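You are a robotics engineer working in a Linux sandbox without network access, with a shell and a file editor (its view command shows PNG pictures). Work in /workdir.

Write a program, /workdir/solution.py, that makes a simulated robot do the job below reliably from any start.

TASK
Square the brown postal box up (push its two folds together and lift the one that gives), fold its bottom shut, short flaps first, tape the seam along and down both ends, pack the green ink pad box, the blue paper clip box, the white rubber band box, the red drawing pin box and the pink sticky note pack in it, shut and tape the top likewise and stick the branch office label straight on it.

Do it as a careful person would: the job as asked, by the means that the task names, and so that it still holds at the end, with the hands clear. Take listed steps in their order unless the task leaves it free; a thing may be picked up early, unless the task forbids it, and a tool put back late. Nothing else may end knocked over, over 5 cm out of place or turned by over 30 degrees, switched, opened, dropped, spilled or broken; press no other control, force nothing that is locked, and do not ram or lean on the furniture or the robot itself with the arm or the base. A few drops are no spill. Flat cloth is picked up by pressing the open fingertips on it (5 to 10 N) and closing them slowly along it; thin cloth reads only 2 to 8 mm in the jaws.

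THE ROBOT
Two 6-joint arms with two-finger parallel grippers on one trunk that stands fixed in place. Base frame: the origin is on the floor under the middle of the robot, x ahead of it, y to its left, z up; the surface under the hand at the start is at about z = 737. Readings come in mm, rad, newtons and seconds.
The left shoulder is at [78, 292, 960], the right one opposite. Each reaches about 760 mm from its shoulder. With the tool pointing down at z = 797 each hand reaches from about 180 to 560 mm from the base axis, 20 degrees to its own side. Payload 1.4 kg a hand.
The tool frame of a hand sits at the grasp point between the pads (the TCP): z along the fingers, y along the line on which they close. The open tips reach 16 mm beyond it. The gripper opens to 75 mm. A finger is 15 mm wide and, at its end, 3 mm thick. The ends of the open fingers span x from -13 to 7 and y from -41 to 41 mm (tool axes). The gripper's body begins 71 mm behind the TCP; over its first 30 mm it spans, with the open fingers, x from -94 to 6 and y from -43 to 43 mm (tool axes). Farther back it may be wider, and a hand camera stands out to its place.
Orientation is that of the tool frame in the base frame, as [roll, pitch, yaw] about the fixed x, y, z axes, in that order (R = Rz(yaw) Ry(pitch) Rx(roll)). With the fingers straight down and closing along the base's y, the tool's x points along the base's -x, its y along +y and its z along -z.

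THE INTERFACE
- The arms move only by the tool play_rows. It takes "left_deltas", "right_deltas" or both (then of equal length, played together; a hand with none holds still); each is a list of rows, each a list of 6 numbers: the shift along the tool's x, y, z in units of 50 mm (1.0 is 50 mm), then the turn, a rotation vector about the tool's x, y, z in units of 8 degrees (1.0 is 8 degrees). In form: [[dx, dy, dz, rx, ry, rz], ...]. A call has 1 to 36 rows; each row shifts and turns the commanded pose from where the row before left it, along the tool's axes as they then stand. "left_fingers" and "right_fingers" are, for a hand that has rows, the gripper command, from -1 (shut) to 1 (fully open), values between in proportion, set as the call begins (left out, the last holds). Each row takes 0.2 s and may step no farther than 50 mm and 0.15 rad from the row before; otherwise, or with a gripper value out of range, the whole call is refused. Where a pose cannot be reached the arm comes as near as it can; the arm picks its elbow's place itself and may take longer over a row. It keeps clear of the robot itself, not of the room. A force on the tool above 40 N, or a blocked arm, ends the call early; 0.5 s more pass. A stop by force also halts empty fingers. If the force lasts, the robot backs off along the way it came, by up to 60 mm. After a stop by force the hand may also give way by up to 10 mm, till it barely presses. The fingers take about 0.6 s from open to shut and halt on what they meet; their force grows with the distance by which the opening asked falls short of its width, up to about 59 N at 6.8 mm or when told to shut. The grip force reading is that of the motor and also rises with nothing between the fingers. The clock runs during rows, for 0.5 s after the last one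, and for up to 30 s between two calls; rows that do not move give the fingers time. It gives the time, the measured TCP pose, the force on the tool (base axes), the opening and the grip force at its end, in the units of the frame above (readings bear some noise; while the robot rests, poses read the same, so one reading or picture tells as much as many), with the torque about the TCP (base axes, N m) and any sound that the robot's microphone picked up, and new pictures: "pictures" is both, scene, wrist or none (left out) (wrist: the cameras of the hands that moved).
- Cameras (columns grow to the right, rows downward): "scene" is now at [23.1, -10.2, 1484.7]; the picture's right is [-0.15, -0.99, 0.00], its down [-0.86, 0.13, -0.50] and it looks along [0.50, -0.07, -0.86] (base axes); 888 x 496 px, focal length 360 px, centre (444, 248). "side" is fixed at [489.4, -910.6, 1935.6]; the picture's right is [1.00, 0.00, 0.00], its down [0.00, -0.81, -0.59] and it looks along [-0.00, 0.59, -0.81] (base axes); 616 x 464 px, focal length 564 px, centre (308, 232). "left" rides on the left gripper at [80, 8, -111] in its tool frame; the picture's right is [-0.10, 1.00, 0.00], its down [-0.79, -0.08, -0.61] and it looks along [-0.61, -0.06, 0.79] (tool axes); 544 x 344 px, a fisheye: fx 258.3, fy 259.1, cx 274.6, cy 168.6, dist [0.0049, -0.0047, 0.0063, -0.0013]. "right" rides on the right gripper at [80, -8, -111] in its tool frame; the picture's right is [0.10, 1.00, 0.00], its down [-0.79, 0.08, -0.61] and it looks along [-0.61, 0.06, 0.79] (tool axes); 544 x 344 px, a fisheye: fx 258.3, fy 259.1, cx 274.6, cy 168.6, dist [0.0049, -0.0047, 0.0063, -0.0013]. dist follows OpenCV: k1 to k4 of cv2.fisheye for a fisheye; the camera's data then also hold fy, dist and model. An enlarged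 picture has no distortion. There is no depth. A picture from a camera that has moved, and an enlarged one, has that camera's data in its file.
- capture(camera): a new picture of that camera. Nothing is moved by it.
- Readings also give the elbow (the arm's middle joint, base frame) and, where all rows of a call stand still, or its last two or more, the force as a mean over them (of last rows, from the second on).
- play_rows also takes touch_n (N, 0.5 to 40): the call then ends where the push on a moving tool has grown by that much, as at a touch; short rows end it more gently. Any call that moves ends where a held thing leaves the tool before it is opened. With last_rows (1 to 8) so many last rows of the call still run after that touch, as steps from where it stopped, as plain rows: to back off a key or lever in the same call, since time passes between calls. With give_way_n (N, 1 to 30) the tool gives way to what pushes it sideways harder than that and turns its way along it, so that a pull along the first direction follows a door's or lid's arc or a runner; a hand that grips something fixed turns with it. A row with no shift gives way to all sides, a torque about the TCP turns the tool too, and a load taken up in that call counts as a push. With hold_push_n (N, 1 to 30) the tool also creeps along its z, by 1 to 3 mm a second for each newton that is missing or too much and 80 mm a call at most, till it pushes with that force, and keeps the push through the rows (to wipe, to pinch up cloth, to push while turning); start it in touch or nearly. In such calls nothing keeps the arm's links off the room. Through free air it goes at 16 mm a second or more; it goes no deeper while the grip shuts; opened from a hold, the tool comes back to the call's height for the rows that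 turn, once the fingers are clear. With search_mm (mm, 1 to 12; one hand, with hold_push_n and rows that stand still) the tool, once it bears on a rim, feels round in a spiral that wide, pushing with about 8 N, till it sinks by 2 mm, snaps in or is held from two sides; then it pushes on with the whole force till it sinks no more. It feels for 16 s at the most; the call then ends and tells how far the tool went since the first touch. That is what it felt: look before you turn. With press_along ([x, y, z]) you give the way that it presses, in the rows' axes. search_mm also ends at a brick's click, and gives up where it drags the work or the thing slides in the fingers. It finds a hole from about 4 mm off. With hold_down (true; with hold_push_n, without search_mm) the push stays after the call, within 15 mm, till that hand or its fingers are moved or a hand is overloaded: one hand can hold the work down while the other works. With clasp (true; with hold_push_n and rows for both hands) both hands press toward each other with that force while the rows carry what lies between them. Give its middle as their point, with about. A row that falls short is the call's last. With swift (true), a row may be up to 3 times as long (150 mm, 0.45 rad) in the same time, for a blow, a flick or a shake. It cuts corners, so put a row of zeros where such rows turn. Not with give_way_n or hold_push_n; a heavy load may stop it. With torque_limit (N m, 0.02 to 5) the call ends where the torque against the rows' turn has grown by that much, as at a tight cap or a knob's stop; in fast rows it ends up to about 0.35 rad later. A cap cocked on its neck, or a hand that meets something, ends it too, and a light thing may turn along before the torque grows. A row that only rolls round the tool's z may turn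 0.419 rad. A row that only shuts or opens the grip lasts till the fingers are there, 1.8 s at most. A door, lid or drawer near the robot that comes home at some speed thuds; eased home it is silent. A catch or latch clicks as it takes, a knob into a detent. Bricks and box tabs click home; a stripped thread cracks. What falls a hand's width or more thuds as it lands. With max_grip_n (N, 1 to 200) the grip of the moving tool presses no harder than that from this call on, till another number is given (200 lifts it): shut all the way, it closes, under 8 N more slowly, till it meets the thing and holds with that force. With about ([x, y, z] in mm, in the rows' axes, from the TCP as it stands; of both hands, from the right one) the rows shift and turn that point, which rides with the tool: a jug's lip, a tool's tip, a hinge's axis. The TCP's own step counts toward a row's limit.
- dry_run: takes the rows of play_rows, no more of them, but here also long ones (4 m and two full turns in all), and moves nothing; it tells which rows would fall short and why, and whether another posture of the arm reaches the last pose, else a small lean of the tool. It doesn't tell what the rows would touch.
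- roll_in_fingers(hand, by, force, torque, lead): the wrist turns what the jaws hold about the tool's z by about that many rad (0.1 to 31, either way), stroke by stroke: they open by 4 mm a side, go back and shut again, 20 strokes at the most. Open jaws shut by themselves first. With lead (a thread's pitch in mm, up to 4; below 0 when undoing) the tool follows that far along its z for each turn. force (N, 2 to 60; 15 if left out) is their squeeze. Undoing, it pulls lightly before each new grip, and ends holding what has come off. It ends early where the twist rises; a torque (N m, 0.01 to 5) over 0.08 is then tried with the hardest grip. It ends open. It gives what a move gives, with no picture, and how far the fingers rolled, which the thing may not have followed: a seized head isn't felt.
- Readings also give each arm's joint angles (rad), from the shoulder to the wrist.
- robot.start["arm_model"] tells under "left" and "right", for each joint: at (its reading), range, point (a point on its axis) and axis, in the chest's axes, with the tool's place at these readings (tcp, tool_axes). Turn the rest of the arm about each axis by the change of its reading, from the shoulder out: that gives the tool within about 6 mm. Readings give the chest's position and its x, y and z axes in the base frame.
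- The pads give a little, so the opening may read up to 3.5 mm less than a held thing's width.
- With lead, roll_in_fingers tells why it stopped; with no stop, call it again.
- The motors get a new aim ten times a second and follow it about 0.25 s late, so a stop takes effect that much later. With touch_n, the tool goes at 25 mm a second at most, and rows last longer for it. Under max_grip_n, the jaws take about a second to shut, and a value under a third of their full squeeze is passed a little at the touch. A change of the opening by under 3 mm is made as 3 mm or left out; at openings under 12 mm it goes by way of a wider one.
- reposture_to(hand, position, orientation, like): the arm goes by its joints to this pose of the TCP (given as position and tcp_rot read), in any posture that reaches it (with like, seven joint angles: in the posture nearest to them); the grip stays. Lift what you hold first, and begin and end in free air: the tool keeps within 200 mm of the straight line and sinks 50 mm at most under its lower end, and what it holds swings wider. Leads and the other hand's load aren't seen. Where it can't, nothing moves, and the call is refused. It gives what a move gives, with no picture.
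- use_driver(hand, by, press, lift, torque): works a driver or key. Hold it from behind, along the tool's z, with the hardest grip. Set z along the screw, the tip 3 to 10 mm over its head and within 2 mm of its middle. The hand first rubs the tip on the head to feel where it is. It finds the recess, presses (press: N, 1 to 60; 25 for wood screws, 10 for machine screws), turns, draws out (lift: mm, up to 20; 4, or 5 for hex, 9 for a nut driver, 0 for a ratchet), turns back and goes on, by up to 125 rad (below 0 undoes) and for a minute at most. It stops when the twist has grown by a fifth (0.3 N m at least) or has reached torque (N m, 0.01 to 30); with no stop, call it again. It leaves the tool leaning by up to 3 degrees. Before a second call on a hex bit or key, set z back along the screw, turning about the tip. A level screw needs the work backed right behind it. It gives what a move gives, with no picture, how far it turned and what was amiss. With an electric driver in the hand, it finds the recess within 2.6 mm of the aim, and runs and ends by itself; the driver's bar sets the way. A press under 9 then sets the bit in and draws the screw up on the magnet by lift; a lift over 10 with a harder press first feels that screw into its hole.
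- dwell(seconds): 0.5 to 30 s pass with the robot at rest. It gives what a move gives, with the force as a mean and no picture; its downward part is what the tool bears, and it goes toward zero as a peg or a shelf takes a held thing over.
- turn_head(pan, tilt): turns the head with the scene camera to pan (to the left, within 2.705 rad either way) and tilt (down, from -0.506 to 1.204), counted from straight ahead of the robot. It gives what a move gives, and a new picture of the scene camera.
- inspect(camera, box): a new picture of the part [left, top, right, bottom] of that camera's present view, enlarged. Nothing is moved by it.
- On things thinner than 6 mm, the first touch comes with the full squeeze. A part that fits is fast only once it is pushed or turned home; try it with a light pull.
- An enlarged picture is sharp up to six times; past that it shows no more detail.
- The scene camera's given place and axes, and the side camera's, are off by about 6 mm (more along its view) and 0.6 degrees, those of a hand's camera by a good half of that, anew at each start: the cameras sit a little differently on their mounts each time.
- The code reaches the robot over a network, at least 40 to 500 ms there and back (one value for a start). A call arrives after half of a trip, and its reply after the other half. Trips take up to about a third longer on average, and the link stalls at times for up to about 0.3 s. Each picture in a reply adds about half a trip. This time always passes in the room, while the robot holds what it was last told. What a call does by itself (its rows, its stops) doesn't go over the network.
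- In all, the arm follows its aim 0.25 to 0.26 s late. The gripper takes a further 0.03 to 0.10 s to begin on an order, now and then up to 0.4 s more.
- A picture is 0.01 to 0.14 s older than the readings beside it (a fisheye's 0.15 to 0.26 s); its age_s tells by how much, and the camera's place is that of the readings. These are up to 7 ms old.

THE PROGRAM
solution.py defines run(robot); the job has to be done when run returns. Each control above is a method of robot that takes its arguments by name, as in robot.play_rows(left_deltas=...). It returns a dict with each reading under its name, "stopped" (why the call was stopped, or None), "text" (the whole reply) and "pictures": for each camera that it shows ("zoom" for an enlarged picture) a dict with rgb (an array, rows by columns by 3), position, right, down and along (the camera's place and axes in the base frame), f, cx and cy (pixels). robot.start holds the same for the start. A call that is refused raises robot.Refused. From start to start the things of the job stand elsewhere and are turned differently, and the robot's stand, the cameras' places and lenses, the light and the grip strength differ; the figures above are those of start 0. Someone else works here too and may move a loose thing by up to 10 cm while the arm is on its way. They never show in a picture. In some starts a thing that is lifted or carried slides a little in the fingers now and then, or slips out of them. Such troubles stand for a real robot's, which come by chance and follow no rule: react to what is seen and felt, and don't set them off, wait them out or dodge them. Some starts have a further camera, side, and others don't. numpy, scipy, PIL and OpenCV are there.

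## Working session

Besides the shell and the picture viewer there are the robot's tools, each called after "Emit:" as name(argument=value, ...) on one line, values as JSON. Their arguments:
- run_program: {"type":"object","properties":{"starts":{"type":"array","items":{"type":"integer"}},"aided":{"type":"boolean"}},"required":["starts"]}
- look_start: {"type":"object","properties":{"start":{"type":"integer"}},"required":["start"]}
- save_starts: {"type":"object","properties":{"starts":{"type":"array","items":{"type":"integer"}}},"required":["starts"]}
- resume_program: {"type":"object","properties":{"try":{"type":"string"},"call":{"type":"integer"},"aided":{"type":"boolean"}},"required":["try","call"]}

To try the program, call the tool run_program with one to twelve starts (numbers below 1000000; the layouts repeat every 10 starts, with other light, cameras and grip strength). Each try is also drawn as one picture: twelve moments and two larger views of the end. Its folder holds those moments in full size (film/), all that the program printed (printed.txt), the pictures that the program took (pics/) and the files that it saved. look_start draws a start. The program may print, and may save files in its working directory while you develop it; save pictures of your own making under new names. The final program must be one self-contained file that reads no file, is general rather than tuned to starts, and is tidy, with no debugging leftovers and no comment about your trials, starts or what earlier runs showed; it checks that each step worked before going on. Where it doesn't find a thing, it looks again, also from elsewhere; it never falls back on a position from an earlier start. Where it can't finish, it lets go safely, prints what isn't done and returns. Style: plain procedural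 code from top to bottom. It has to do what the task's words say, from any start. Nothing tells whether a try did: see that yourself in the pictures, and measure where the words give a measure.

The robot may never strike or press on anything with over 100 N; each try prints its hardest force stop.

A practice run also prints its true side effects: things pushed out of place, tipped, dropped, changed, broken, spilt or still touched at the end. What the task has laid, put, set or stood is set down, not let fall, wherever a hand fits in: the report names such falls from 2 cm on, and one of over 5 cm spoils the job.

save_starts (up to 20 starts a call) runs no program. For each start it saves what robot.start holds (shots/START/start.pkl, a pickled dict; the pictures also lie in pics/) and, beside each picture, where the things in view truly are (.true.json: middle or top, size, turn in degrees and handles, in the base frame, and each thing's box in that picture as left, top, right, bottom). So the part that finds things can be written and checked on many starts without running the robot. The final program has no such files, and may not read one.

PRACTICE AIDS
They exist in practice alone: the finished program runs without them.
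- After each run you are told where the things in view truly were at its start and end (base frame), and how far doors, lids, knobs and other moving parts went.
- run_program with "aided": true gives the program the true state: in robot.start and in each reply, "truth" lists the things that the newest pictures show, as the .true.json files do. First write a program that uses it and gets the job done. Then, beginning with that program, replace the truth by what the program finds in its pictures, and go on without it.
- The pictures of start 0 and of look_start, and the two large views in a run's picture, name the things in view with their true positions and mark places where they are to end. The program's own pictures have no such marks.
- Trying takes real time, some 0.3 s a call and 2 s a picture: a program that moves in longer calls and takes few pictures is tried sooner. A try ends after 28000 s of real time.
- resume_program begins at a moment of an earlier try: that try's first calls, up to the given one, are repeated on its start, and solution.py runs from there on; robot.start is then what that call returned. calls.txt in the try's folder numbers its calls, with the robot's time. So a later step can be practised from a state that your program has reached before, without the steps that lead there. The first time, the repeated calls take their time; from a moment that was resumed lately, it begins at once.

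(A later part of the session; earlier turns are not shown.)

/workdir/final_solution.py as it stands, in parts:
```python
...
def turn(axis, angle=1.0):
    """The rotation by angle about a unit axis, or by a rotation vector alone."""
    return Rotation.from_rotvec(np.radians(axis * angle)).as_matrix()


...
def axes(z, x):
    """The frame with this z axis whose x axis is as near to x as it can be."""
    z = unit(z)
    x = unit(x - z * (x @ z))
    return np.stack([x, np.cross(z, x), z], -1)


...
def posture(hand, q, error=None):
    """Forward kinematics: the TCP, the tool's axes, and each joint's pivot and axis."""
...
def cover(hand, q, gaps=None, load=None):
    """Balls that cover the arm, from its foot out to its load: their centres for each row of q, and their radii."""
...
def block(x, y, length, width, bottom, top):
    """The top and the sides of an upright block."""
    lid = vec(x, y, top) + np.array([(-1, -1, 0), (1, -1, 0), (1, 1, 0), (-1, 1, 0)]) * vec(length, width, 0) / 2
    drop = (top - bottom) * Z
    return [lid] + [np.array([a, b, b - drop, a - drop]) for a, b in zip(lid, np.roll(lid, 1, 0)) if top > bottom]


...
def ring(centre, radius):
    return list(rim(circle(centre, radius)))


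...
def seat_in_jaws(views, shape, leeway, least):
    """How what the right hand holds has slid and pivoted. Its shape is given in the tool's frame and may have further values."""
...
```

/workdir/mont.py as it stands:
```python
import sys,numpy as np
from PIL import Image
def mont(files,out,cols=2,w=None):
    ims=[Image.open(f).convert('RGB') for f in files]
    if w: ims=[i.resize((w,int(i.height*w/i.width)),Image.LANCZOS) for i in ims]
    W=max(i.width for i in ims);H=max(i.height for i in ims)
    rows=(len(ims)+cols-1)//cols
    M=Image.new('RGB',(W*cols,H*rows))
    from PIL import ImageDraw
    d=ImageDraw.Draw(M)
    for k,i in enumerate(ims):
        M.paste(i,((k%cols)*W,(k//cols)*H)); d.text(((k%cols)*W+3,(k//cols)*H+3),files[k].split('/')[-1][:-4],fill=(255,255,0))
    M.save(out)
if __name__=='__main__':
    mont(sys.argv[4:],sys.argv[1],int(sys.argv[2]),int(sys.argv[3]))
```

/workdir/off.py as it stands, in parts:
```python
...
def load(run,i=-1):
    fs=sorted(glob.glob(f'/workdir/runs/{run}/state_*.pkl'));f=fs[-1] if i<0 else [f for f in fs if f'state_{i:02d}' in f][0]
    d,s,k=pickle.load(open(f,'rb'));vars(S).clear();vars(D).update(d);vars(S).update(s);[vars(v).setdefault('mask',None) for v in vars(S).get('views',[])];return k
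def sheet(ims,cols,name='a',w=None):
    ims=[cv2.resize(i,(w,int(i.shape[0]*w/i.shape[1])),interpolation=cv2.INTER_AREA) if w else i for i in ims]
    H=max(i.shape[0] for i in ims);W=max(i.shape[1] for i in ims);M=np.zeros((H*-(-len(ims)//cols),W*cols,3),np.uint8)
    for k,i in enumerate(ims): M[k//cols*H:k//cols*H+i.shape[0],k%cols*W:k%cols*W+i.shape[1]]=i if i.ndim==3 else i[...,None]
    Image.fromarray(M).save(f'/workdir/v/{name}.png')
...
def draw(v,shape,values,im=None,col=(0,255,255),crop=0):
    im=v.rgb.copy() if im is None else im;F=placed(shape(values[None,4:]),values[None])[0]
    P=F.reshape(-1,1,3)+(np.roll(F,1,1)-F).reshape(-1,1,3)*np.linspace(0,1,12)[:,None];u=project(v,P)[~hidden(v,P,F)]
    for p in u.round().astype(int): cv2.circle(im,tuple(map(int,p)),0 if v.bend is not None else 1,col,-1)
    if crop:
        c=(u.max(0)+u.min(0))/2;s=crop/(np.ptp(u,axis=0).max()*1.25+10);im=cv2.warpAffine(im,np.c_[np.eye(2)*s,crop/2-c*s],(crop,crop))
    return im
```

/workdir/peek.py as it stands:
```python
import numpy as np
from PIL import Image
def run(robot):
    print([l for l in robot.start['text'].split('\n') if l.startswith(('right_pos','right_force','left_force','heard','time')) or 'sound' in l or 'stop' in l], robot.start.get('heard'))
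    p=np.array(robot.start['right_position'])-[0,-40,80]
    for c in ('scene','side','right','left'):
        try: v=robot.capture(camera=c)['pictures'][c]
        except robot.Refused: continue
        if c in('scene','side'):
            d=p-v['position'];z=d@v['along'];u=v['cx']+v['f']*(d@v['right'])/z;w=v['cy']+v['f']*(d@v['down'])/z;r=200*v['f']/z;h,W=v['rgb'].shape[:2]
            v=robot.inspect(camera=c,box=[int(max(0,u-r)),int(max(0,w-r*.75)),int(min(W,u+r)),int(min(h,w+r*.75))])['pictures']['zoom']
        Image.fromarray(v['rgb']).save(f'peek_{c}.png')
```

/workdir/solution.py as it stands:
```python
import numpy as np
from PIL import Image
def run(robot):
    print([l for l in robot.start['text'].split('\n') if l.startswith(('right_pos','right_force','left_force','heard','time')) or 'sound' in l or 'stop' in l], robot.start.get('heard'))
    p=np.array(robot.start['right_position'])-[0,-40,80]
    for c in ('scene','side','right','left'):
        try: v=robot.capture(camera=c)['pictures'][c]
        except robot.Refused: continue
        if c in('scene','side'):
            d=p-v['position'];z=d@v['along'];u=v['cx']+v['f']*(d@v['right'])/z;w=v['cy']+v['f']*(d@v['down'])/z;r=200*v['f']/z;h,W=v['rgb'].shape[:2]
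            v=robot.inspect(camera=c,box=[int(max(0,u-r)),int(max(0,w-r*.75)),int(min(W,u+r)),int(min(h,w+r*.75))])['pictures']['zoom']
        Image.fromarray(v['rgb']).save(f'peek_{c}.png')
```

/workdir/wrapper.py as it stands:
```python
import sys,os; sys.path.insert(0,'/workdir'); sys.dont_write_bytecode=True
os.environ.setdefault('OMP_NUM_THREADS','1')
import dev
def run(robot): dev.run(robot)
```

Emit:
resume_program(try="132_start193", call=158)

```text
start 193: the program ran to its end; ended at 474 s after 6 calls; force stops 0; side effects: post carton back bottom is still touched; post gun is still touched; picture: runs/134_start193/film.png
truly, at the start (base frame, mm): green ink pad box middle [517.0, 435.0, 761.0], turned -92.0 degrees; brown postal box inside top [455.0, 153.0, 821.0], turned -102.0 degrees; blue paper clip box middle [407.0, 438.0, 763.0], turned -92.0 degrees; white rubber band box middle [582.0, 343.0, 765.0], turned -92.0 degrees; red drawing pin box middle [400.0, 348.0, 764.0], turned -92.0 degrees; pink sticky note pack middle [488.0, 345.0, 766.0], turned -92.0 degrees; branch office label middle [406.0, -366.0, 817.0], turned -100.0 degrees; brown postal box back bottom flap middle [381.0, 16.0, 753.0], turned to 0.0 degrees (shut 90.0, open 0.0); brown postal box back wall middle [463.0, -2.0, 753.0], turned to 178.0 degrees (shut 90.0, open 0.0); brown postal box front bottom flap middle [412.0, 163.0, 744.0], turned to 0.0 degrees (shut 90.0, open 0.0); brown postal box left bottom flap middle [423.0, 196.0, 750.0], turned to 0.0 degrees (shut 90.0, open 0.0); brown postal box back top flap middle [545.0, -19.0, 753.0], turned to 0.0 degrees (shut 90.0, open 0.0); goods board middle [494.0, 390.0, 746.0], turned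 -92.0 degrees; brown postal box left wall middle [501.0, 179.0, 750.0], turned to 2.0 degrees (shut 90.0, open 0.0); red tape gun middle [464.0, -211.0, 771.0], turned -3.0 degrees; brown postal box front top flap middle [576.0, 128.0, 744.0], turned to 0.0 degrees (shut 90.0, open 0.0)
truly, at the end (base frame, mm): brown postal box middle [451.0, -5.0, 864.0], turned -16.0 degrees; green ink pad box middle [517.0, 435.0, 761.0], turned -92.0 degrees; brown postal box inside top [472.0, 69.0, 903.0], turned -16.0 degrees; blue paper clip box middle [407.0, 438.0, 763.0], turned -92.0 degrees; white rubber band box middle [582.0, 343.0, 765.0], turned -92.0 degrees; red drawing pin box middle [400.0, 348.0, 764.0], turned -92.0 degrees; pink sticky note pack middle [488.0, 342.0, 766.0], turned -92.0 degrees; branch office label middle [406.0, -366.0, 817.0], turned -100.0 degrees; brown postal box back bottom flap middle [482.0, 107.0, 909.0], turned to 90.3 degrees (shut 90.0, open 0.0); brown postal box back wall middle [492.0, 144.0, 864.0], turned to 89.8 degrees (shut 90.0, open 0.0); brown postal box left bottom flap middle [401.0, 90.0, 905.0], turned to 90.0 degrees (shut 90.0, open 0.0); red tape gun middle [285.0, 142.0, 1016.0], turned 16.0 degrees; brown postal box front bottom flap middle [460.0, 25.0, 932.0], turned to 53.2 degrees (shut 90.0, open 0.0); brown postal box left wall middle [364.0, 100.0, 864.0], turned to 90.2 degrees (shut 90.0, open 0.0); brown postal box right bottom flap middle [543.0, 49.0, 905.0], turned to 90.0 degrees (shut 90.0, open 0.0); brown postal box back top flap middle [492.0, 142.0, 780.0], turned to 2.4 degrees (shut 90.0, open 0.0)
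truly, parts that move: brown postal box back bottom flap turns from 90 (shut) to 0 (open) degrees: 0 at the start, -7.1 to 90.3 on the way, 90.3 at the end; brown postal box back wall turns from 90 (shut) to 0 (open) degrees: 178 at the start, 45 to 178 on the way, 89.8 at the end; brown postal box front bottom flap turns from 90 (shut) to 0 (open) degrees: 0 at the start, -0.6 to 90.3 on the way, 53.2 at the end; brown postal box left bottom flap turns from 90 (shut) to 0 (open) degrees: 0 at the start, 0 to 110 on the way, 90 at the end; brown postal box back top flap turns from 90 (shut) to 0 (open) degrees: 0 at the start, -4.7 to 2.8 on the way, 2.4 at the end; brown postal box left wall turns from 90 (shut) to 0 (open) degrees: 2 at the start, 2 to 135 on the way, 90.2 at the end; brown postal box front top flap turns from 90 (shut) to 0 (open) degrees: 0 at the start, -0.5 to 6.4 on the way, -0.5 at the end; brown postal box left top flap turns from 90 (shut) to 0 (open) degrees: 0 at the start, 0 to 0 on the way, -0 at the end
['time_s: 471.8', 'left_force: [-0.7, 0.4, 20.2]', 'right_position: [247.9, 131.6, 1066.5]', 'right_force: [0.5, -0.5, -6.3]'] None
```

```bash
cd /workdir && python3 mont.py v/a.png 3 480 runs/134_start193/peek_*.png runs/132_start193/pics/180_right.png runs/132_start193/pics/182_zoom.png; ls runs/134_start193/*.png
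```

```text
runs/134_start193/film.png
runs/134_start193/peek_left.png
runs/134_start193/peek_right.png
runs/134_start193/peek_scene.png
runs/134_start193/peek_side.png
```

View /workdir/v/a.png

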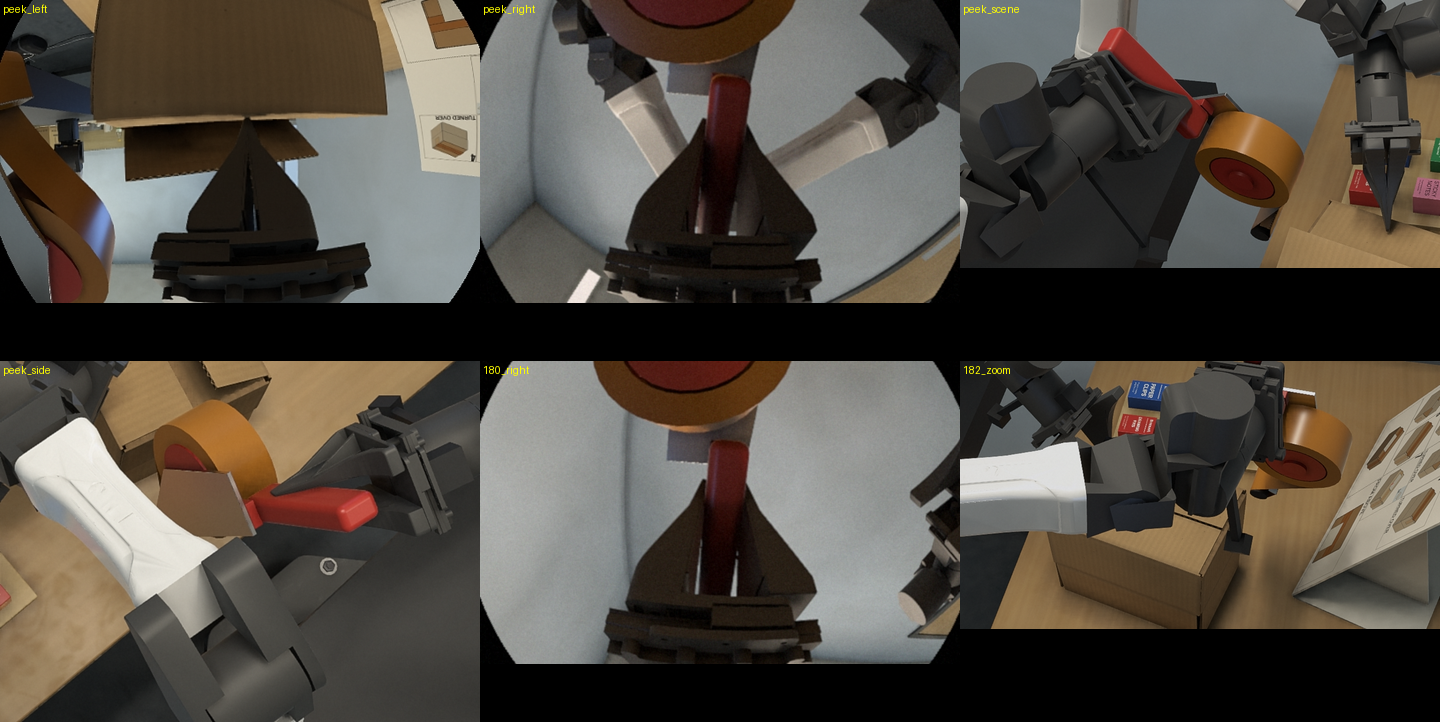

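```bash
cd /workdir && cp wrapper.py solution.py; grep -h "line up" runs/1[0-2]*/out.txt | sed 's/.*seat//' | tr -d '[]' | awk '{print $1,$2,$3,$4,$6}' | sort -k4n | awk '{a[NR]=$0} END{for(i=1;i<=NR;i++) if(i<9||i>NR-9||i%16==0) printf "%s | ",a[i]; print NR}'; for f in $(grep -l " taped " runs/1[0-2]*/out.txt); do grep -B4 " taped " $f | awk -v f=$f '/line up/{s=$0} / taped /{l=$0;sub(/[0-9]* taped.*/,"",l); if(l!~/snap/) print f,s,l}'; done | cut -c1-220; cat src/50_fit.py src/40_camera.py; python3 - <<'EOF'
import glob,cv2,numpy as np
for d in sorted(glob.glob('/workdir/runs/132_*')):
    o=[]
    for f in sorted(glob.glob(d+'/pics/*_right.png')):
        a=cv2.imread(f).astype(float)[150:200,262:285].reshape(-1,3).mean(0)
        if a[2]>1.9*a[1]: o.append(f.split('/')[-1])
    print(d[-3:],o)
EOF
```

```text
line up -0.8 -7.9 -0.4 | line up -1.6 -7.7 -0.3 | 3.1 -0.9 -5.1 -6.4 0.23 | line up -0.4 -5.6 -0.4 | 1.3 -0.7 -4. -5.2 0.14 | line up -0.7 -4.8 -0.1 | line up -2.8 -4.8 0.8 | line up 7.5 -4.7 0. | line up -0.2 -3.1 -0.3 | line up 3.2 -2.2 -1.3 | -1.4 2. -3.7 -0.8 0.11 | line up 1.6 -0.4 -0. | line up 0.8 -0.2 0.2 | 2.7 4. 3.5 0.3 0.17 | line up 0.7 0.5 0.2 | 2.1 -3.6 6. 1.1 0.22 | 0.7 2.2 2.2 1.2 0.16 | 1.1 0. 3.3 1.2 0.21 | 2.5 -0.2 3.1 1.2 0.18 | 5.8 1.4 3.8 1.2 0.13 | line up -2.1 1.2 -0.1 | 4. -0.3 2.4 1.3 0.14 | -1.8 0.1 1.7 1.4 0.19 | 3.9 -1.5 0.2 1.4 0.11 | 3.1 1.4 3. 1.5 0.18 | 137
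runs/109_start110/out.txt    line up [-0.2 -0.5 -0.8  0.8] [-7.4 -3.8 -2.3 -7.4] q 0.13    leg [ 3. -4.  7.]    leg [-2.  4. -3.]    leg [-3.  2. -4.] 
runs/109_start115/out.txt    line up [ 0.  -1.4  1.   0. ] [-3.7 -4.  -0.4 -8.2] q 0.12    leg [ 1. -3.  2.]    leg [-1.  4. -4.]    leg [-0. -0. -1.] 
runs/110_start125/out.txt    line up [-0.  -0.2  1.   0.2] [-2.4  4.7  4.   9.4] q 0.27    leg [-1. -4.  1.]    leg [1. 1. 3.]    leg [ 2. -2. -2.] 
# ---------------------------------------------------------------- fitting shapes to the edges in pictures

DIRECTIONS = 12
SPREADS = (7, 3, 0)  # pixels by which an edge may be missed, from the rough search to the fine one


def arm_mask(view):
    """Which pixels show an arm, or nothing."""
    if view.mask is not None:
        return view.mask
    height, width = view.rgb.shape[:2]
    rays = sight(view, np.mgrid[2:width:4, 2:height:4].T - 0.5) @ view.R.T
    mask = np.zeros(rays.shape[:2], bool)
    for hand, (centres, radii) in zip(HANDS, view.covers):
        if hand == view.camera:
            centres = (centres - view.meant.p) @ view.meant.R @ view.tool.R.T + view.tool.p
        reach = norm(centres[0] - view.p)
        apart = reach > radii + 25
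        mask |= (rays @ unit(centres[0, apart] - view.p).T > np.sqrt(1 - ((radii + 3) / reach)[apart] ** 2)).any(-1)
    rim = cv2.dilate(cv2.erode((view.rgb.max(-1) < 4).astype(np.uint8), np.ones((5, 5))), np.ones((15, 15)))
    view.mask = (cv2.resize(mask.astype(np.uint8), (width, height)) | rim) > 0
    return view.mask


def edge_maps(view):
    """For each spread and direction, how much each pixel speaks for an edge (above 0) or against one, in ten-thousandths."""
    tone = cv2.GaussianBlur(np.log(view.rgb + np.float32(15)), (0, 0), 1.1)
    slope = {order: cv2.Sobel(tone, -1, *order, scale=sum(order) / 8) for order in ((1, 0), (0, 1), (2, 0), (1, 1), (0, 2))}
    steps = []
    for angle in np.arange(DIRECTIONS) * 180 / DIRECTIONS:
        c, s, (v, u) = float(cos(angle)), float(sin(angle)), np.mgrid[-5:6, -5:6]
        streak = np.exp(-(u * c + v * s) ** 2 / 30 - (v * c - u * s) ** 2 / 0.5)
        step = cv2.filter2D(slope[0, 1] * c - slope[1, 0] * s, -1, streak)
        line = cv2.filter2D(slope[0, 2] * c * c - slope[1, 1] * 2 * c * s + slope[2, 0] * s * s, -1, streak)
        steps.append(np.sqrt(cv2.transform(step * step + 2.5 * line * line, np.ones((1, 3)))))
    peak = cv2.dilate(np.max(steps, 0), np.ones((5, 5))) + 1e-6
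    shown = ~arm_mask(view)
    grain = 2 * np.percentile(peak[shown], 35) if shown.any() else 1
    clear = (np.array(steps) / peak) ** 3 * peak**2 / (peak**2 + grain**2) * shown
    maps = []
    for spread in SPREADS:
        disc = cv2.getStructuringElement(cv2.MORPH_ELLIPSE, (spread + 1 + spread % 2,) * 2)
        layers = np.array([cv2.GaussianBlur(cv2.dilate(layer, disc), (0, 0), 0.5 + spread / 3) for layer in clear])
        maps.append(np.int16((layers - cv2.blur(layers.mean(0), (31, 31)) - 0.1) * shown * 1e4))
    return maps


def placed(faces, values):
    """Shapes set down at the x, y, z and yaw that begin each row of values."""
    turns = turn(Z, values[:, 3:4]).transpose(0, 2, 1)
    return (faces.reshape(len(faces), -1, 3) @ turns + values[:, None, :3]).reshape(len(values), *faces.shape[1:])


def hidden(view, points, faces):
    """Which points lie behind one of the rectangular faces."""
    sides = faces[:, [1, 3]] - faces[:, :1]
    normal = unit(np.cross(sides[:, 0], sides[:, 1]))
    rays = unit(points - view.p)[..., None, :]
    depth = dot(faces[:, 0] - view.p, normal) / (dot(rays, normal) + 1e-9)
    shares = dot((view.p + rays * depth[..., None] - faces[:, 0])[..., None, :], sides) / dot(sides, sides)
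    return ((abs(shares - 0.5) < 0.52).all(-1) & (depth > 0) & (depth < norm(points - view.p)[..., None] - 8)).any(-1)


def edge_support(views, maps, shape, around, count):
    """A measure of how well the edges of a shape, as far as they show at the values around, lie on the pictures' edges."""
    shares = ((np.arange(count) + 0.5) / count)[:, None]

    def edges(values):
        faces = placed(shape(values[:, 4:]), values)
        return faces, faces.reshape(len(faces), -1, 1, 3), (np.roll(faces, 1, 2) - faces).reshape(len(faces), -1, 1, 3)

    faces, starts, runs = edges(around[None])
    points = (starts + runs * shares)[0]
    weights = [~hidden(view, points, faces[0]) * norm(runs[0]) for view in views]

    def support(values):
        _, starts, runs = edges(values)
        total = seen = 0
        for view, layers, weight in zip(views, maps, weights):
            used = weight.any(1)
            pixels = project(view, starts[:, used] + runs[:, used] * shares)
            layer = np.round(azimuth(np.gradient(pixels, axis=2)) * DIRECTIONS / 180) % DIRECTIONS
            inside = (pixels[..., 1] > 0) & (pixels[..., 1] < layers.shape[1] - 1)
            pixels[..., 1] += layer * layers.shape[1]
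            marks = sample(layers.reshape(-1, layers.shape[2]), pixels.reshape(len(values), -1, 2)) * inside.reshape(len(values), -1)
            total, seen = total + marks @ weight[used].ravel() / 1e4, seen + (marks != 0) @ weight[used].ravel()
        return total / count, total / (seen + 100 * count)

    return support


# The support is summed over all edges that should show, and the quality is its mean.
Fit = namedtuple("Fit", "values support quality")


def fit(views, shape, guess, leeway, tries=6000, most=np.inf):
    """The values (x, y, z, yaw, then the shape's own) within guess +- leeway and below most that fit best, and how well they fit."""
    random, most = np.random.default_rng(0), np.clip(most, guess, guess + leeway)
    maps = list(zip(*[edge_maps(view) for view in views]))
    stride = np.minimum(leeway / 2, np.r_[6, 6, 4, 3, [8] * (len(guess) - 4)])
    pool = guess + random.uniform(-leeway, most - guess, (tries, len(guess))) * random.choice([0.15, 0.4, 1, 1], (tries, 1))
    support = edge_support(views, maps[0], shape, guess, 4)
    pool = pool[np.argsort(-np.concatenate([support(part)[0] for part in np.array_split(pool, 1 + tries // 500)]))]
    results = []
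    while len(pool) and len(results) < 6:
        values, sway = pool[0], stride
        pool = pool[(abs(pool - values) > 2 * stride + 1)[:, leeway > 0][:, :4].any(1)]
        for spread in (0, 1, 2):
            support = edge_support(views, maps[spread], shape, values, 5 + 2 * spread)
            for index in 4 + np.flatnonzero((leeway[4:] > 40) & (spread > 0)):  # hinged parts are swept one by one
                trials = np.tile(values, (50, 1))
                trials[1:, index] = np.linspace(guess[index] - leeway[index], most[index], 49)
                values = trials[support(trials)[0].argmax()]
            for _ in range(4):
                trials = np.clip(values + sway * random.normal(size=(70, len(guess))), guess - leeway, most)
                elite = trials[np.argsort(-support(trials)[0])[:8]]
                values, sway = elite.mean(0), (sway + elite.std(0)) / 2
        results.append(Fit(values, *np.ravel(support(values[None]))))
    return max(results, key=lambda result: result.support)
# ---------------------------------------------------------------- pictures

CAMERA_SEAT = vec(80, 0, -111)


def view_of(picture, camera):
    """A picture with its lens and its place as read; a hand's picture also keeps the arm's posture."""
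    view = SimpleNamespace(camera=camera, rgb=picture["rgb"], mask=None, centre=vec(picture["cx"], picture["cy"]),
                           focal=vec(picture["f"], picture.get("fy", picture["f"])),
                           bend=picture["dist"] if picture.get("model") == "fisheye" else None)
    view.seat = vec(*picture["position"]), axes(vec(*picture["along"]), vec(*picture["right"]))
    view.covers = [cover(hand, S.arm[hand].q[None], load=NOTHING) for hand in HANDS]
    if camera in HANDS:
        arm, (p, R) = S.arm[camera], read_pose(camera)
        view.seat = (view.seat[0] - p) @ R, R.T @ view.seat[1]
        view.meant, q = posture(camera, arm.q), read_joints(camera)
        view.q = q + sag(camera, q, arm.heading, torques(view.meant, arm.aim.p, arm.aim.force) + load_torques(camera, view.meant))
    place_view(view, S.arm[camera].error if camera in HANDS else S.scene_error)
    return view


def place_view(view, error):
    """Work out where a picture was truly taken from."""
    p, R = view.seat[0] + error[1, :3], turn(error[1, 3:]) @ view.seat[1]
    if view.camera in HANDS:
        view.tool = posture(view.camera, view.q + error[0], error)
        p, R = view.tool.p + view.tool.R @ p, view.tool.R @ R
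    view.p, view.R = p, R


def fisheye_stretch(view, angle):
    return 1 + sum(k * angle ** (2 * i + 2) for i, k in enumerate(view.bend))


def project(view, points):
    """The pixels at which points show."""
    local = (points - view.p) @ view.R
    if view.bend is None:
        scale = 1 / np.maximum(local[..., 2], 1e-3)
    else:
        aside = norm(local[..., :2]) + 1e-9
        angle = np.minimum(np.arctan2(aside, local[..., 2]), 1.7)
        scale = angle * fisheye_stretch(view, angle) / aside
    return view.centre + view.focal * local[..., :2] * scale[..., None]


def sight(view, pixels):
    """The unit rays through pixels, in the camera's own axes."""
    flat = (pixels - view.centre) / view.focal
    depth = np.ones(flat.shape[:-1])
    if view.bend is not None:
        angle = radius = norm(flat) + 1e-9
        for _ in range(4):
            angle = radius / fisheye_stretch(view, angle)
        depth = radius / np.tan(angle)
    return unit(np.concatenate([flat, depth[..., None]], -1))


def sample(image, pixels):
    """The image's values at a two-dimensional array of pixels."""
    return cv2.remap(image, pixels.clip(-9, 9999).astype(np.float32), None, cv2.INTER_LINEAR)


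def close_up(camera, point, radius):
    """A new, enlarged picture of what lies round a point."""
    whole = S.view[camera]
    size = vec(*whole.rgb.shape[1::-1])
    half = size / 2 * min(1, 2 * whole.focal[0] * radius / norm(point - whole.p) / size[1])
    middle = np.clip(project(whole, point), half, size - half)
    reply = S.robot.inspect(camera=camera, box=[int(value) for value in np.r_[middle - half, middle + half]])
    return view_of(reply["pictures"]["zoom"], camera)


def looking_at(point, reach, heading, dip, roll):
    """The aim that shows a point clear of the fingers, seen along a heading and dip, the camera on the side roll."""
    ray = cos(dip) * level(heading) - sin(dip) * Z
    return Aim(point - reach * ray, axes(ray, level(roll)) @ turn(Y, 20), at=CAMERA_SEAT)


def resting(hand):
    pose = posture(hand, vec(-8 - 8 * SIDE[hand], -35, 125, 50, 90, 0))
    return Aim(pose.p, pose.R, at=NIL)


def look_from(goals, pace=1.0):
    """Take the hands to these aims, an idle one out of the way, and return their pictures from there."""
    travel({**{hand: resting(hand) for hand in HANDS if not S.arm[hand].load}, **goals}, 4, pace, pictures="wrist")
    for hand in goals:
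        S.view[hand] = view_of(S.reply["pictures"][hand], hand)
    return [S.view[hand] for hand in goals]
185 ['007_right.png', '155_right.png', '200_right.png', '201_right.png', '242_right.png', '243_right.png', '525_right.png', '526_right.png', '553_right.png']
186 ['143_right.png', '169_right.png', '171_right.png', '432_right.png', '433_right.png', '461_right.png']
187 ['209_right.png', '218_right.png', '219_right.png', '470_right.png', '477_right.png', '478_right.png', '504_right.png']
188 ['181_right.png', '189_right.png', '190_right.png', '462_right.png', '468_right.png', '494_right.png']
189 ['152_right.png', '178_right.png', '179_right.png', '435_right.png', '436_right.png', '463_right.png']
190 ['166_right.png', '174_right.png', '175_right.png', '426_right.png', '435_right.png']
191 ['020_right.png', '169_right.png', '187_right.png', '196_right.png', '197_right.png', '470_right.png', '478_right.png', '479_right.png', '506_right.png']
193 ['007_right.png', '154_right.png', '173_right.png', '179_right.png', '180_right.png', '229_right.png', '232_right.png', '234_right.png', '236_right.png']
```

```bash
cd /workdir && grep -h "line up" runs/1[0-2]*/out.txt | sed 's/.*\[//' | tr -d ']' | awk '{print $4,$6}' | sort -k1n | awk '{a[NR]=$0} END{for(i=1;i<=NR;i++) if(i<9||i>NR-9||i%16==0) printf "%s | ",a[i]; print NR}'; R=runs/132_start; python3 mont.py v/a.png 3 480 ${R}186/pics/171_right.png ${R}186/pics/433_right.png ${R}185/pics/201_right.png ${R}185/pics/243_right.png ${R}193/pics/179_right.png ${R}193/pics/180_right.png
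```

```text
-13.2 0.12 | -8.2 0.12 | -7.4 0.13 | -6.4 0.23 | -5.2 0.14 | -4.5 0.21 | -3.6 0.13 | -3.1 0.17 | -1.4 0.21 | -0.8 0.16 | -0.3 0.17 | -0.1 0.16 | 0.2 0.17 | 0.5 0.18 | 1. 0.14 | 4.5 0.00 | 4.8 0.13 | 6.5 0.04 | 8.1 0.11 | 8.3 0.12 | 8.5 0.25 | 8.6 0.22 | 8.7 0.22 | 8.9 0.21 | 9.4 0.27 | 137
```

View /workdir/v/a.png

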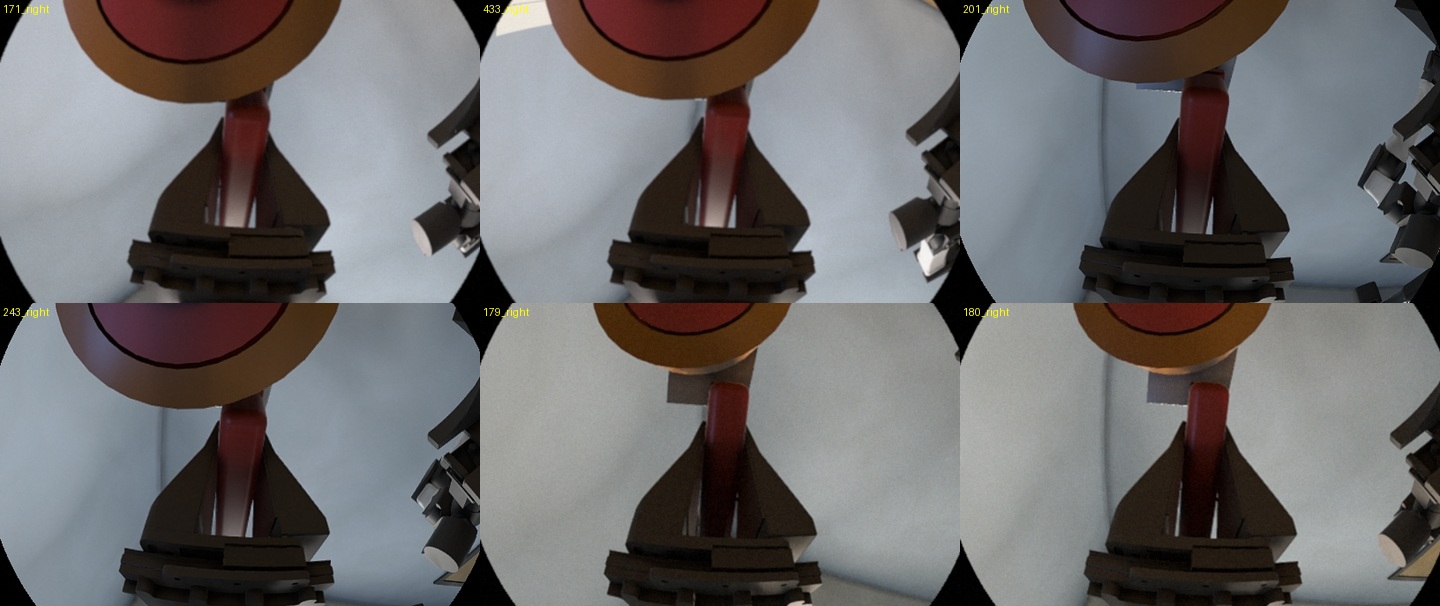

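```bash
cd /workdir && cp peek.py solution.py; cat off.py; cat runs/132_start193/pics/180_right.json | cut -c1-600
```

```text
"""offline helpers"""
import sys,glob,os;sys.path.insert(0,'/workdir')
from dev import *
import dev,job
def load(run,i=-1):
    fs=sorted(glob.glob(f'/workdir/runs/{run}/state_*.pkl'));f=fs[-1] if i<0 else [f for f in fs if f'state_{i:02d}' in f][0]
    d,s,k=pickle.load(open(f,'rb'));vars(S).clear();vars(D).update(d);vars(S).update(s);[vars(v).setdefault('mask',None) for v in vars(S).get('views',[])];return k
def sheet(ims,cols,name='a',w=None):
    ims=[cv2.resize(i,(w,int(i.shape[0]*w/i.shape[1])),interpolation=cv2.INTER_AREA) if w else i for i in ims]
    H=max(i.shape[0] for i in ims);W=max(i.shape[1] for i in ims);M=np.zeros((H*-(-len(ims)//cols),W*cols,3),np.uint8)
    for k,i in enumerate(ims): M[k//cols*H:k//cols*H+i.shape[0],k%cols*W:k%cols*W+i.shape[1]]=i if i.ndim==3 else i[...,None]
    Image.fromarray(M).save(f'/workdir/v/{name}.png')
def patch_views():
    V=S.views
    for i,v in enumerate(V):
        if hasattr(v,'covers'): continue
        k=(i if v.camera!='scene' else 10)//2*2;v.covers=[cover(h,V[k+j].q[None]) for j,h in enumerate(HANDS)]
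        if v.camera!='scene': v.meant=posture(v.camera,v.q)
def draw(v,shape,values,im=None,col=(0,255,255),crop=0):
    im=v.rgb.copy() if im is None else im;F=placed(shape(values[None,4:]),values[None])[0]
    P=F.reshape(-1,1,3)+(np.roll(F,1,1)-F).reshape(-1,1,3)*np.linspace(0,1,12)[:,None];u=project(v,P)[~hidden(v,P,F)]
    for p in u.round().astype(int): cv2.circle(im,tuple(map(int,p)),0 if v.bend is not None else 1,col,-1)
    if crop:
        c=(u.max(0)+u.min(0))/2;s=crop/(np.ptp(u,axis=0).max()*1.25+10);im=cv2.warpAffine(im,np.c_[np.eye(2)*s,crop/2-c*s],(crop,crop))
    return im
{"position": [605.5, -77.4, 1050.2], "right": [-0.936, 0.2464, -0.2517], "down": [-0.3457, -0.5065, 0.7899], "along": [0.0671, 0.8263, 0.5592], "f": 258.3, "cx": 274.6, "cy": 168.6, "fy": 259.1, "dist": [0.0049, -0.0047, 0.0063, -0.0013], "model": "fisheye", "age_s": 0.227}
```

Emit:
resume_program(try="132_start193", call=145)

```text
start 193: the program ran to its end; ended at 423 s after 6 calls; force stops 0; side effects: post gun is still touched; picture: runs/135_start193/film.png
truly, at the start (base frame, mm): green ink pad box middle [517.0, 435.0, 761.0], turned -92.0 degrees; brown postal box inside top [455.0, 153.0, 821.0], turned -102.0 degrees; blue paper clip box middle [407.0, 438.0, 763.0], turned -92.0 degrees; white rubber band box middle [582.0, 343.0, 765.0], turned -92.0 degrees; red drawing pin box middle [400.0, 348.0, 764.0], turned -92.0 degrees; pink sticky note pack middle [488.0, 345.0, 766.0], turned -92.0 degrees; branch office label middle [406.0, -366.0, 817.0], turned -100.0 degrees; brown postal box back bottom flap middle [381.0, 16.0, 753.0], turned to 0.0 degrees (shut 90.0, open 0.0); brown postal box back wall middle [463.0, -2.0,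 753.0], turned to 178.0 degrees (shut 90.0, open 0.0); brown postal box front bottom flap middle [412.0, 163.0, 744.0], turned to 0.0 degrees (shut 90.0, open 0.0); brown postal box left bottom flap middle [423.0, 196.0, 750.0], turned to 0.0 degrees (shut 90.0, open 0.0); brown postal box back top flap middle [545.0, -19.0, 753.0], turned to 0.0 degrees (shut 90.0, open 0.0); goods board middle [494.0, 390.0, 746.0], turned -92.0 degrees; brown postal box left wall middle [501.0, 179.0, 750.0], turned to 2.0 degrees (shut 90.0, open 0.0); red tape gun middle [464.0, -211.0, 771.0], turned -3.0 degrees; brown postal box front top flap middle [576.0, 128.0, 744.0], turned to 0.0 degrees (shut 90.0, open 0.0)
truly, at the end (base frame, mm): brown postal box middle [449.0, -6.0, 864.0], turned -16.0 degrees; green ink pad box middle [517.0, 435.0, 761.0], turned -92.0 degrees; brown postal box inside top [470.0, 68.0, 903.0], turned -16.0 degrees; blue paper clip box middle [407.0, 438.0, 763.0], turned -92.0 degrees; white rubber band box middle [582.0, 343.0, 765.0], turned -92.0 degrees; red drawing pin box middle [400.0, 348.0, 764.0], turned -92.0 degrees; pink sticky note pack middle [488.0, 342.0, 766.0], turned -92.0 degrees; branch office label middle [406.0, -366.0, 817.0], turned -100.0 degrees; red tape gun middle [540.0, -154.0, 822.0], turned 78.0 degrees; label feeder middle [432.0, -371.0, 780.0], turned -100.0 degrees; brown postal box front top flap middle [449.0, -5.0, 780.0], turned to 0.6 degrees (shut 90.0, open 0.0); brown postal box right wall middle [578.0, 38.0, 864.0], turned to 89.3 degrees (shut 90.0, open 0.0); brown postal box right top flap middle [578.0, 37.0, 784.0], turned to 0.0 degrees (shut 90.0, open 0.0); brown postal box front bottom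 flap middle [457.0, 23.0, 933.0], turned to 51.2 degrees (shut 90.0, open 0.0); brown postal box right bottom flap middle [542.0, 48.0, 908.0], turned to 86.6 degrees (shut 90.0, open 0.0); brown postal box left bottom flap middle [399.0, 88.0, 907.0], turned to 87.5 degrees (shut 90.0, open 0.0)
truly, parts that move: brown postal box back bottom flap turns from 90 (shut) to 0 (open) degrees: 0 at the start, -7.1 to 78.8 on the way, 39.4 at the end; brown postal box back wall turns from 90 (shut) to 0 (open) degrees: 178 at the start, 45 to 178 on the way, 90.7 at the end; brown postal box front bottom flap turns from 90 (shut) to 0 (open) degrees: 0 at the start, -0.6 to 90.3 on the way, 51.2 at the end; brown postal box left bottom flap turns from 90 (shut) to 0 (open) degrees: 0 at the start, 0 to 110 on the way, 87.5 at the end; brown postal box back top flap turns from 90 (shut) to 0 (open) degrees: 0 at the start, -1.6 to 2.8 on the way, 0.7 at the end; brown postal box left wall turns from 90 (shut) to 0 (open) degrees: 2 at the start, 2 to 135 on the way, 89.3 at the end; brown postal box front top flap turns from 90 (shut) to 0 (open) degrees: 0 at the start, 0 to 5.5 on the way, 0.6 at the end; brown postal box left top flap turns from 90 (shut) to 0 (open) degrees: 0 at the start, 0 to 0 on the way, -0 at the end
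['time_s: 420.8', 'left_force: [0.6, -0.4, 2.1]', 'right_position: [547.2, -206.3, 850.0]', 'right_force: [-1.2, 0.2, -5.5]'] None
```

```bash
cd /workdir && cp wrapper.py solution.py; python3 mont.py v/a.png 3 480 runs/135_start193/peek_{right,scene,side}.png
```

```text
(no output)
```

View /workdir/v/a.png

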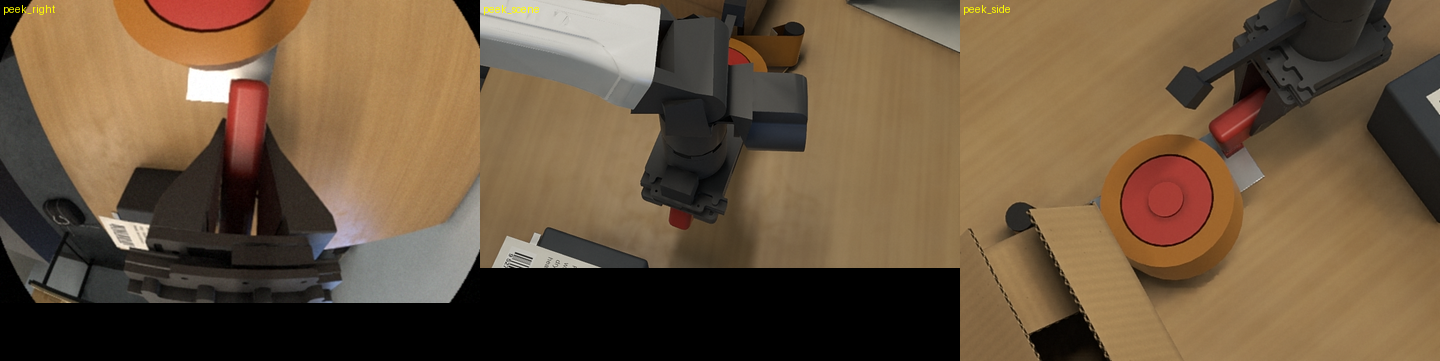

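```bash
cd /workdir && cat > t.py <<'EOF'
from off import *
import io
C=[]
for f in sorted(glob.glob('runs/1[12]*/state_09*.pkl')):
    s=pickle.load(open(f,'rb'))[1]
    if 'seats' in s: C.append((f[5:17],)+s['seats'][-1])
pickle.dump(C[-24:],open('/tmp/seats.pkl','wb'));print(len(C))
ims=[]
def hub(v):
    return np.array([[*ring(vec(36.5,8.5,54),54),*ring(vec(36.5,8.5,z),r)] for r,z in v])
for name,views,tool,grip in C[-24::4]:
    job.feel=lambda h,at=None:tool
    def held(seats): return tool.p+(((hub(seats[:,4:])-WORKING_GRIP.p)@WORKING_GRIP.R)@turn(Y,-seats[:,3:4])[:,None]+seats[:,None,None,:3])@tool.R.T
    r=fit(views[:1],held,np.r_[np.zeros(8),37,55],np.r_[np.zeros(4),8,4,8,1,3,3],1500);print(name,r.values[4:],'%.2f'%r.quality)
    ims.append(draw(views[0],held,r.values)[:170])
sheet(ims,3,w=480)
EOF
python3 t.py
```

```text
0Traceback (most recent call last):
  File "/workdir/t.py", line 16, in <module>
    sheet(ims,3,w=480)
    ~~~~~^^^^^^^^^^^^^
  File "/workdir/off.py", line 10, in sheet
    H=max(i.shape[0] for i in ims);W=max(i.shape[1] for i in ims);M=np.zeros((H*-(-len(ims)//cols),W*cols,3),np.uint8)
ValueError: max() iterable argument is empty
```

View /workdir/v/a.png

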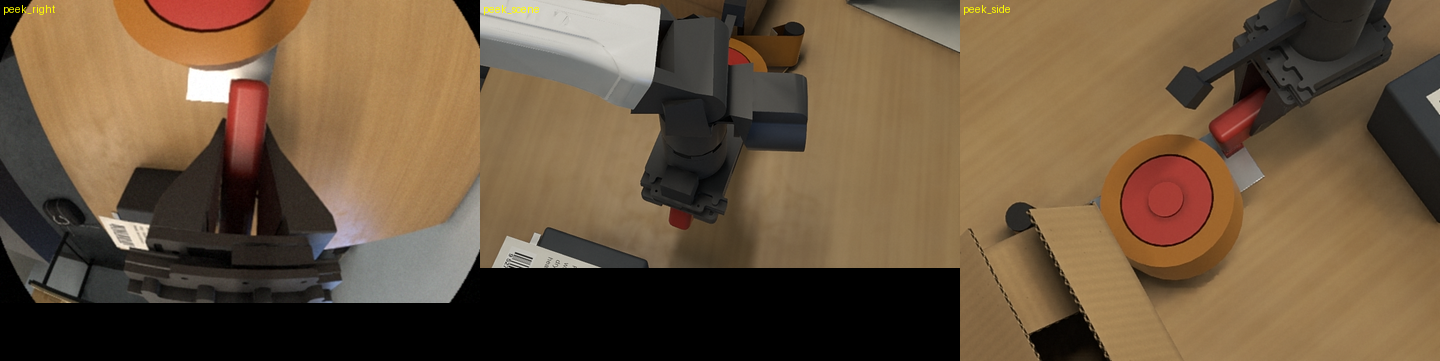

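```bash
cd /workdir && ls runs/126_start171 | head -30 | tr '\n' ' '; find runs -name 'state_*' | cut -d/ -f2 | sort | uniq -c | tail -5; find runs -name '*.pkl' | wc -l; du -sh runs/132* | tail -2; find runs -maxdepth 2 -name pics | wc -l
```

```text
039_35.png 042_98.png 044_alone.png 046_over.png 055_raised.png 068_push.png 082_push.png 091_short.png 095_rolled.png 103_near.png 113_held.png 116_far.png 126_carried.png 137_carried.png 147_carried.png 182_held.png 186_half.png 193_taped.png 213_carried.png 223_carried.png 234_carried.png 243_raised.png 263_in.png 274_trouble.png 294_in.png 311_in.png 329_in.png 347_in.png 357_raised.png 370_push.png      19 105_start104
     14 105_start106
     19 105_start107
     19 105_start108
      1 106_start24
1659
112M	runs/132_start191
62M	runs/132_start193
11
```

```bash
cd /workdir && find runs -name 'state_*.pkl' -delete; cat > wv.py <<'EOF'
"""wrist views from saved pictures, with the nominal camera seat"""
from off import *
import json
S.arm={h:SimpleNamespace(error=NO_ERROR,load=None,gap=0,heading=np.zeros(6),q=vec(SIDE[h]*60,0,90,60,90,0)) for h in HANDS}
tool=posture('right',S.arm['right'].q);job.feel=lambda h,at=None:tool
def wv(f,j=None):
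    j=json.load(open(j or f[:-3]+'json'))
    return SimpleNamespace(camera='right',rgb=np.array(Image.open(f))[...,:3],mask=None,centre=vec(j['cx'],j['cy']),focal=vec(j['f'],j['fy']),bend=j['dist'],covers=[cover(h,S.arm[h].q[None]) for h in HANDS],meant=tool,tool=tool,p=tool.p+tool.R@vec(80,-8,-111),R=tool.R@axes(vec(-.61,.06,.79),vec(.1,1,0)))
R='runs/132_start'
F=[R+f'{n}/pics/{k}_right.png' for n,k in((186,171),(186,433),(185,201),(185,243),(185,526),(187,219),(188,190),(189,179),(190,175),(191,197),(193,179),(193,180))]
V=[wv(f) for f in F]+[wv(f'runs/{n}_start193/peek_right.png',F[-1][:-3]+'json') for n in(133,134,135)]
EOF
cat > t.py <<'EOF'
from wv import *
ims=[]
def hub(v):
    return np.array([[*ring(vec(36.5,8.5,54),54),*ring(vec(36.5,8.5,z),r),block(*HANDLE)[0]+vec(x,0,h)] for r,z,x,h in v])
for v in V[:2]+V[3:7]:
    def held(seats): return tool.p+(((hub(seats[:,4:])-WORKING_GRIP.p)@WORKING_GRIP.R)@turn(Y,-seats[:,3:4])[:,None]+seats[:,None,None,:3])@tool.R.T
    r=fit([v],held,np.r_[np.zeros(8),37,54,0,0],np.r_[np.zeros(4),8,6,8,2,3,0,6,0],1500);print(r.values[4:],'%.2f'%r.quality)
    ims.append(draw(v,held,r.values)[:200])
sheet(ims,3,w=480)
EOF
python3 t.py
```

```text
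[ 3.1 -0.9 -1.9  1.8 37.1 54.   4.7  0. ] 0.37
[ 3.9 -1.  -0.3  1.6 37.  54.   5.3  0. ] 0.37
[ 3.2 -3.  -4.4  1.8 37.3 54.   5.5  0. ] 0.35
[ 4.8 -3.5  0.2  0.2 37.1 54.   1.   0. ] 0.35
[-2.4 -6.  -0.9 -0.2 37.5 54.  -5.2  0. ] 0.39
[ 5.9 -4.5 -4.8  1.9 36.7 54.   5.2  0. ] 0.34
```

View /workdir/v/a.png

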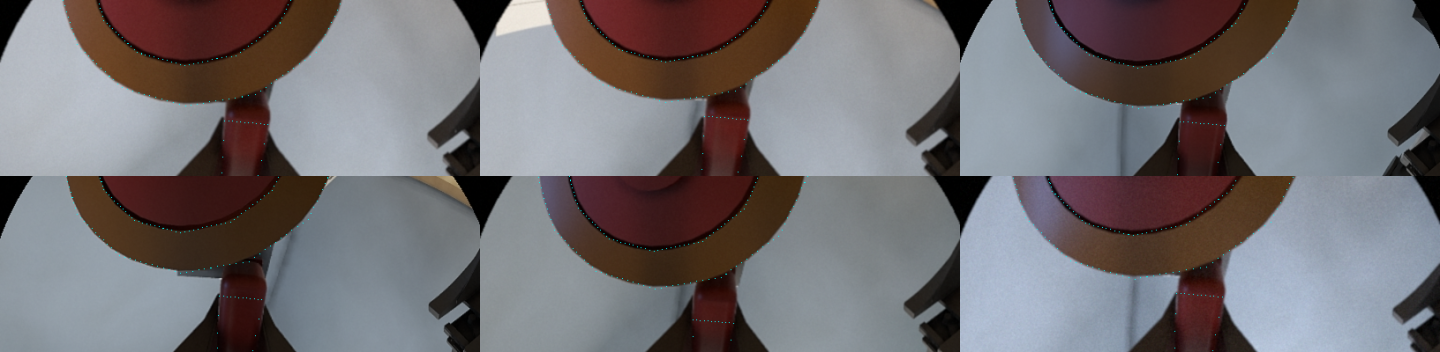

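```bash
cd /workdir && cat > t.py <<'EOF'
from wv import *
import io
ims=[]
A=np.concatenate([GUN_RIMS,ring(HUB,37)]);B=np.array(ring(HUB,54)+ring(HUB,37))
for v in V:
    o=''
    for G in (A,B):
      for lee in (vec(6,4,6,60),vec(9,6,6,60)):
        with contextlib.redirect_stdout(io.StringIO()) as f: s=seat_in_jaws([v],lambda _:(G-WORKING_GRIP.p)@WORKING_GRIP.R,lee,0)
        o+='%22s %s'%(s.round().astype(int),f.getvalue().split()[-1])
    print(o)
    def held(seats): return tool.p+(((G-WORKING_GRIP.p)@WORKING_GRIP.R)@turn(Y,-seats[:,3:4])[:,None]+seats[:,None,None,:3])@tool.R.T
    ims.append(draw(v,held,np.r_[np.zeros(4),s])[:150])
sheet([ims[2]]+ims[-5:],3,w=480)
EOF
time python3 t.py
```

```text
Traceback (most recent call last):
  File "/workdir/t.py", line 9, in <module>
    with contextlib.redirect_stdout(io.StringIO()) as f: s=seat_in_jaws([v],lambda _:(G-WORKING_GRIP.p)@WORKING_GRIP.R,lee,0)
                                                           ~~~~~~~~~~~~^^^^^^^^^^^^^^^^^^^^^^^^^^^^^^^^^^^^^^^^^^^^^^^^^^^^^^
  File "/workdir/job.py", line 2071, in seat_in_jaws
    S.seats = getattr(S, "seats", [])[-1:] + [(views, tool, S.arm["right"].load.grip)]  # DEV
                                                            ^^^^^^^^^^^^^^^^^^^^^^^^
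AttributeError: 'NoneType' object has no attribute 'grip'

real	0m2.669s
user	0m2.744s
sys	0m0.138s
```

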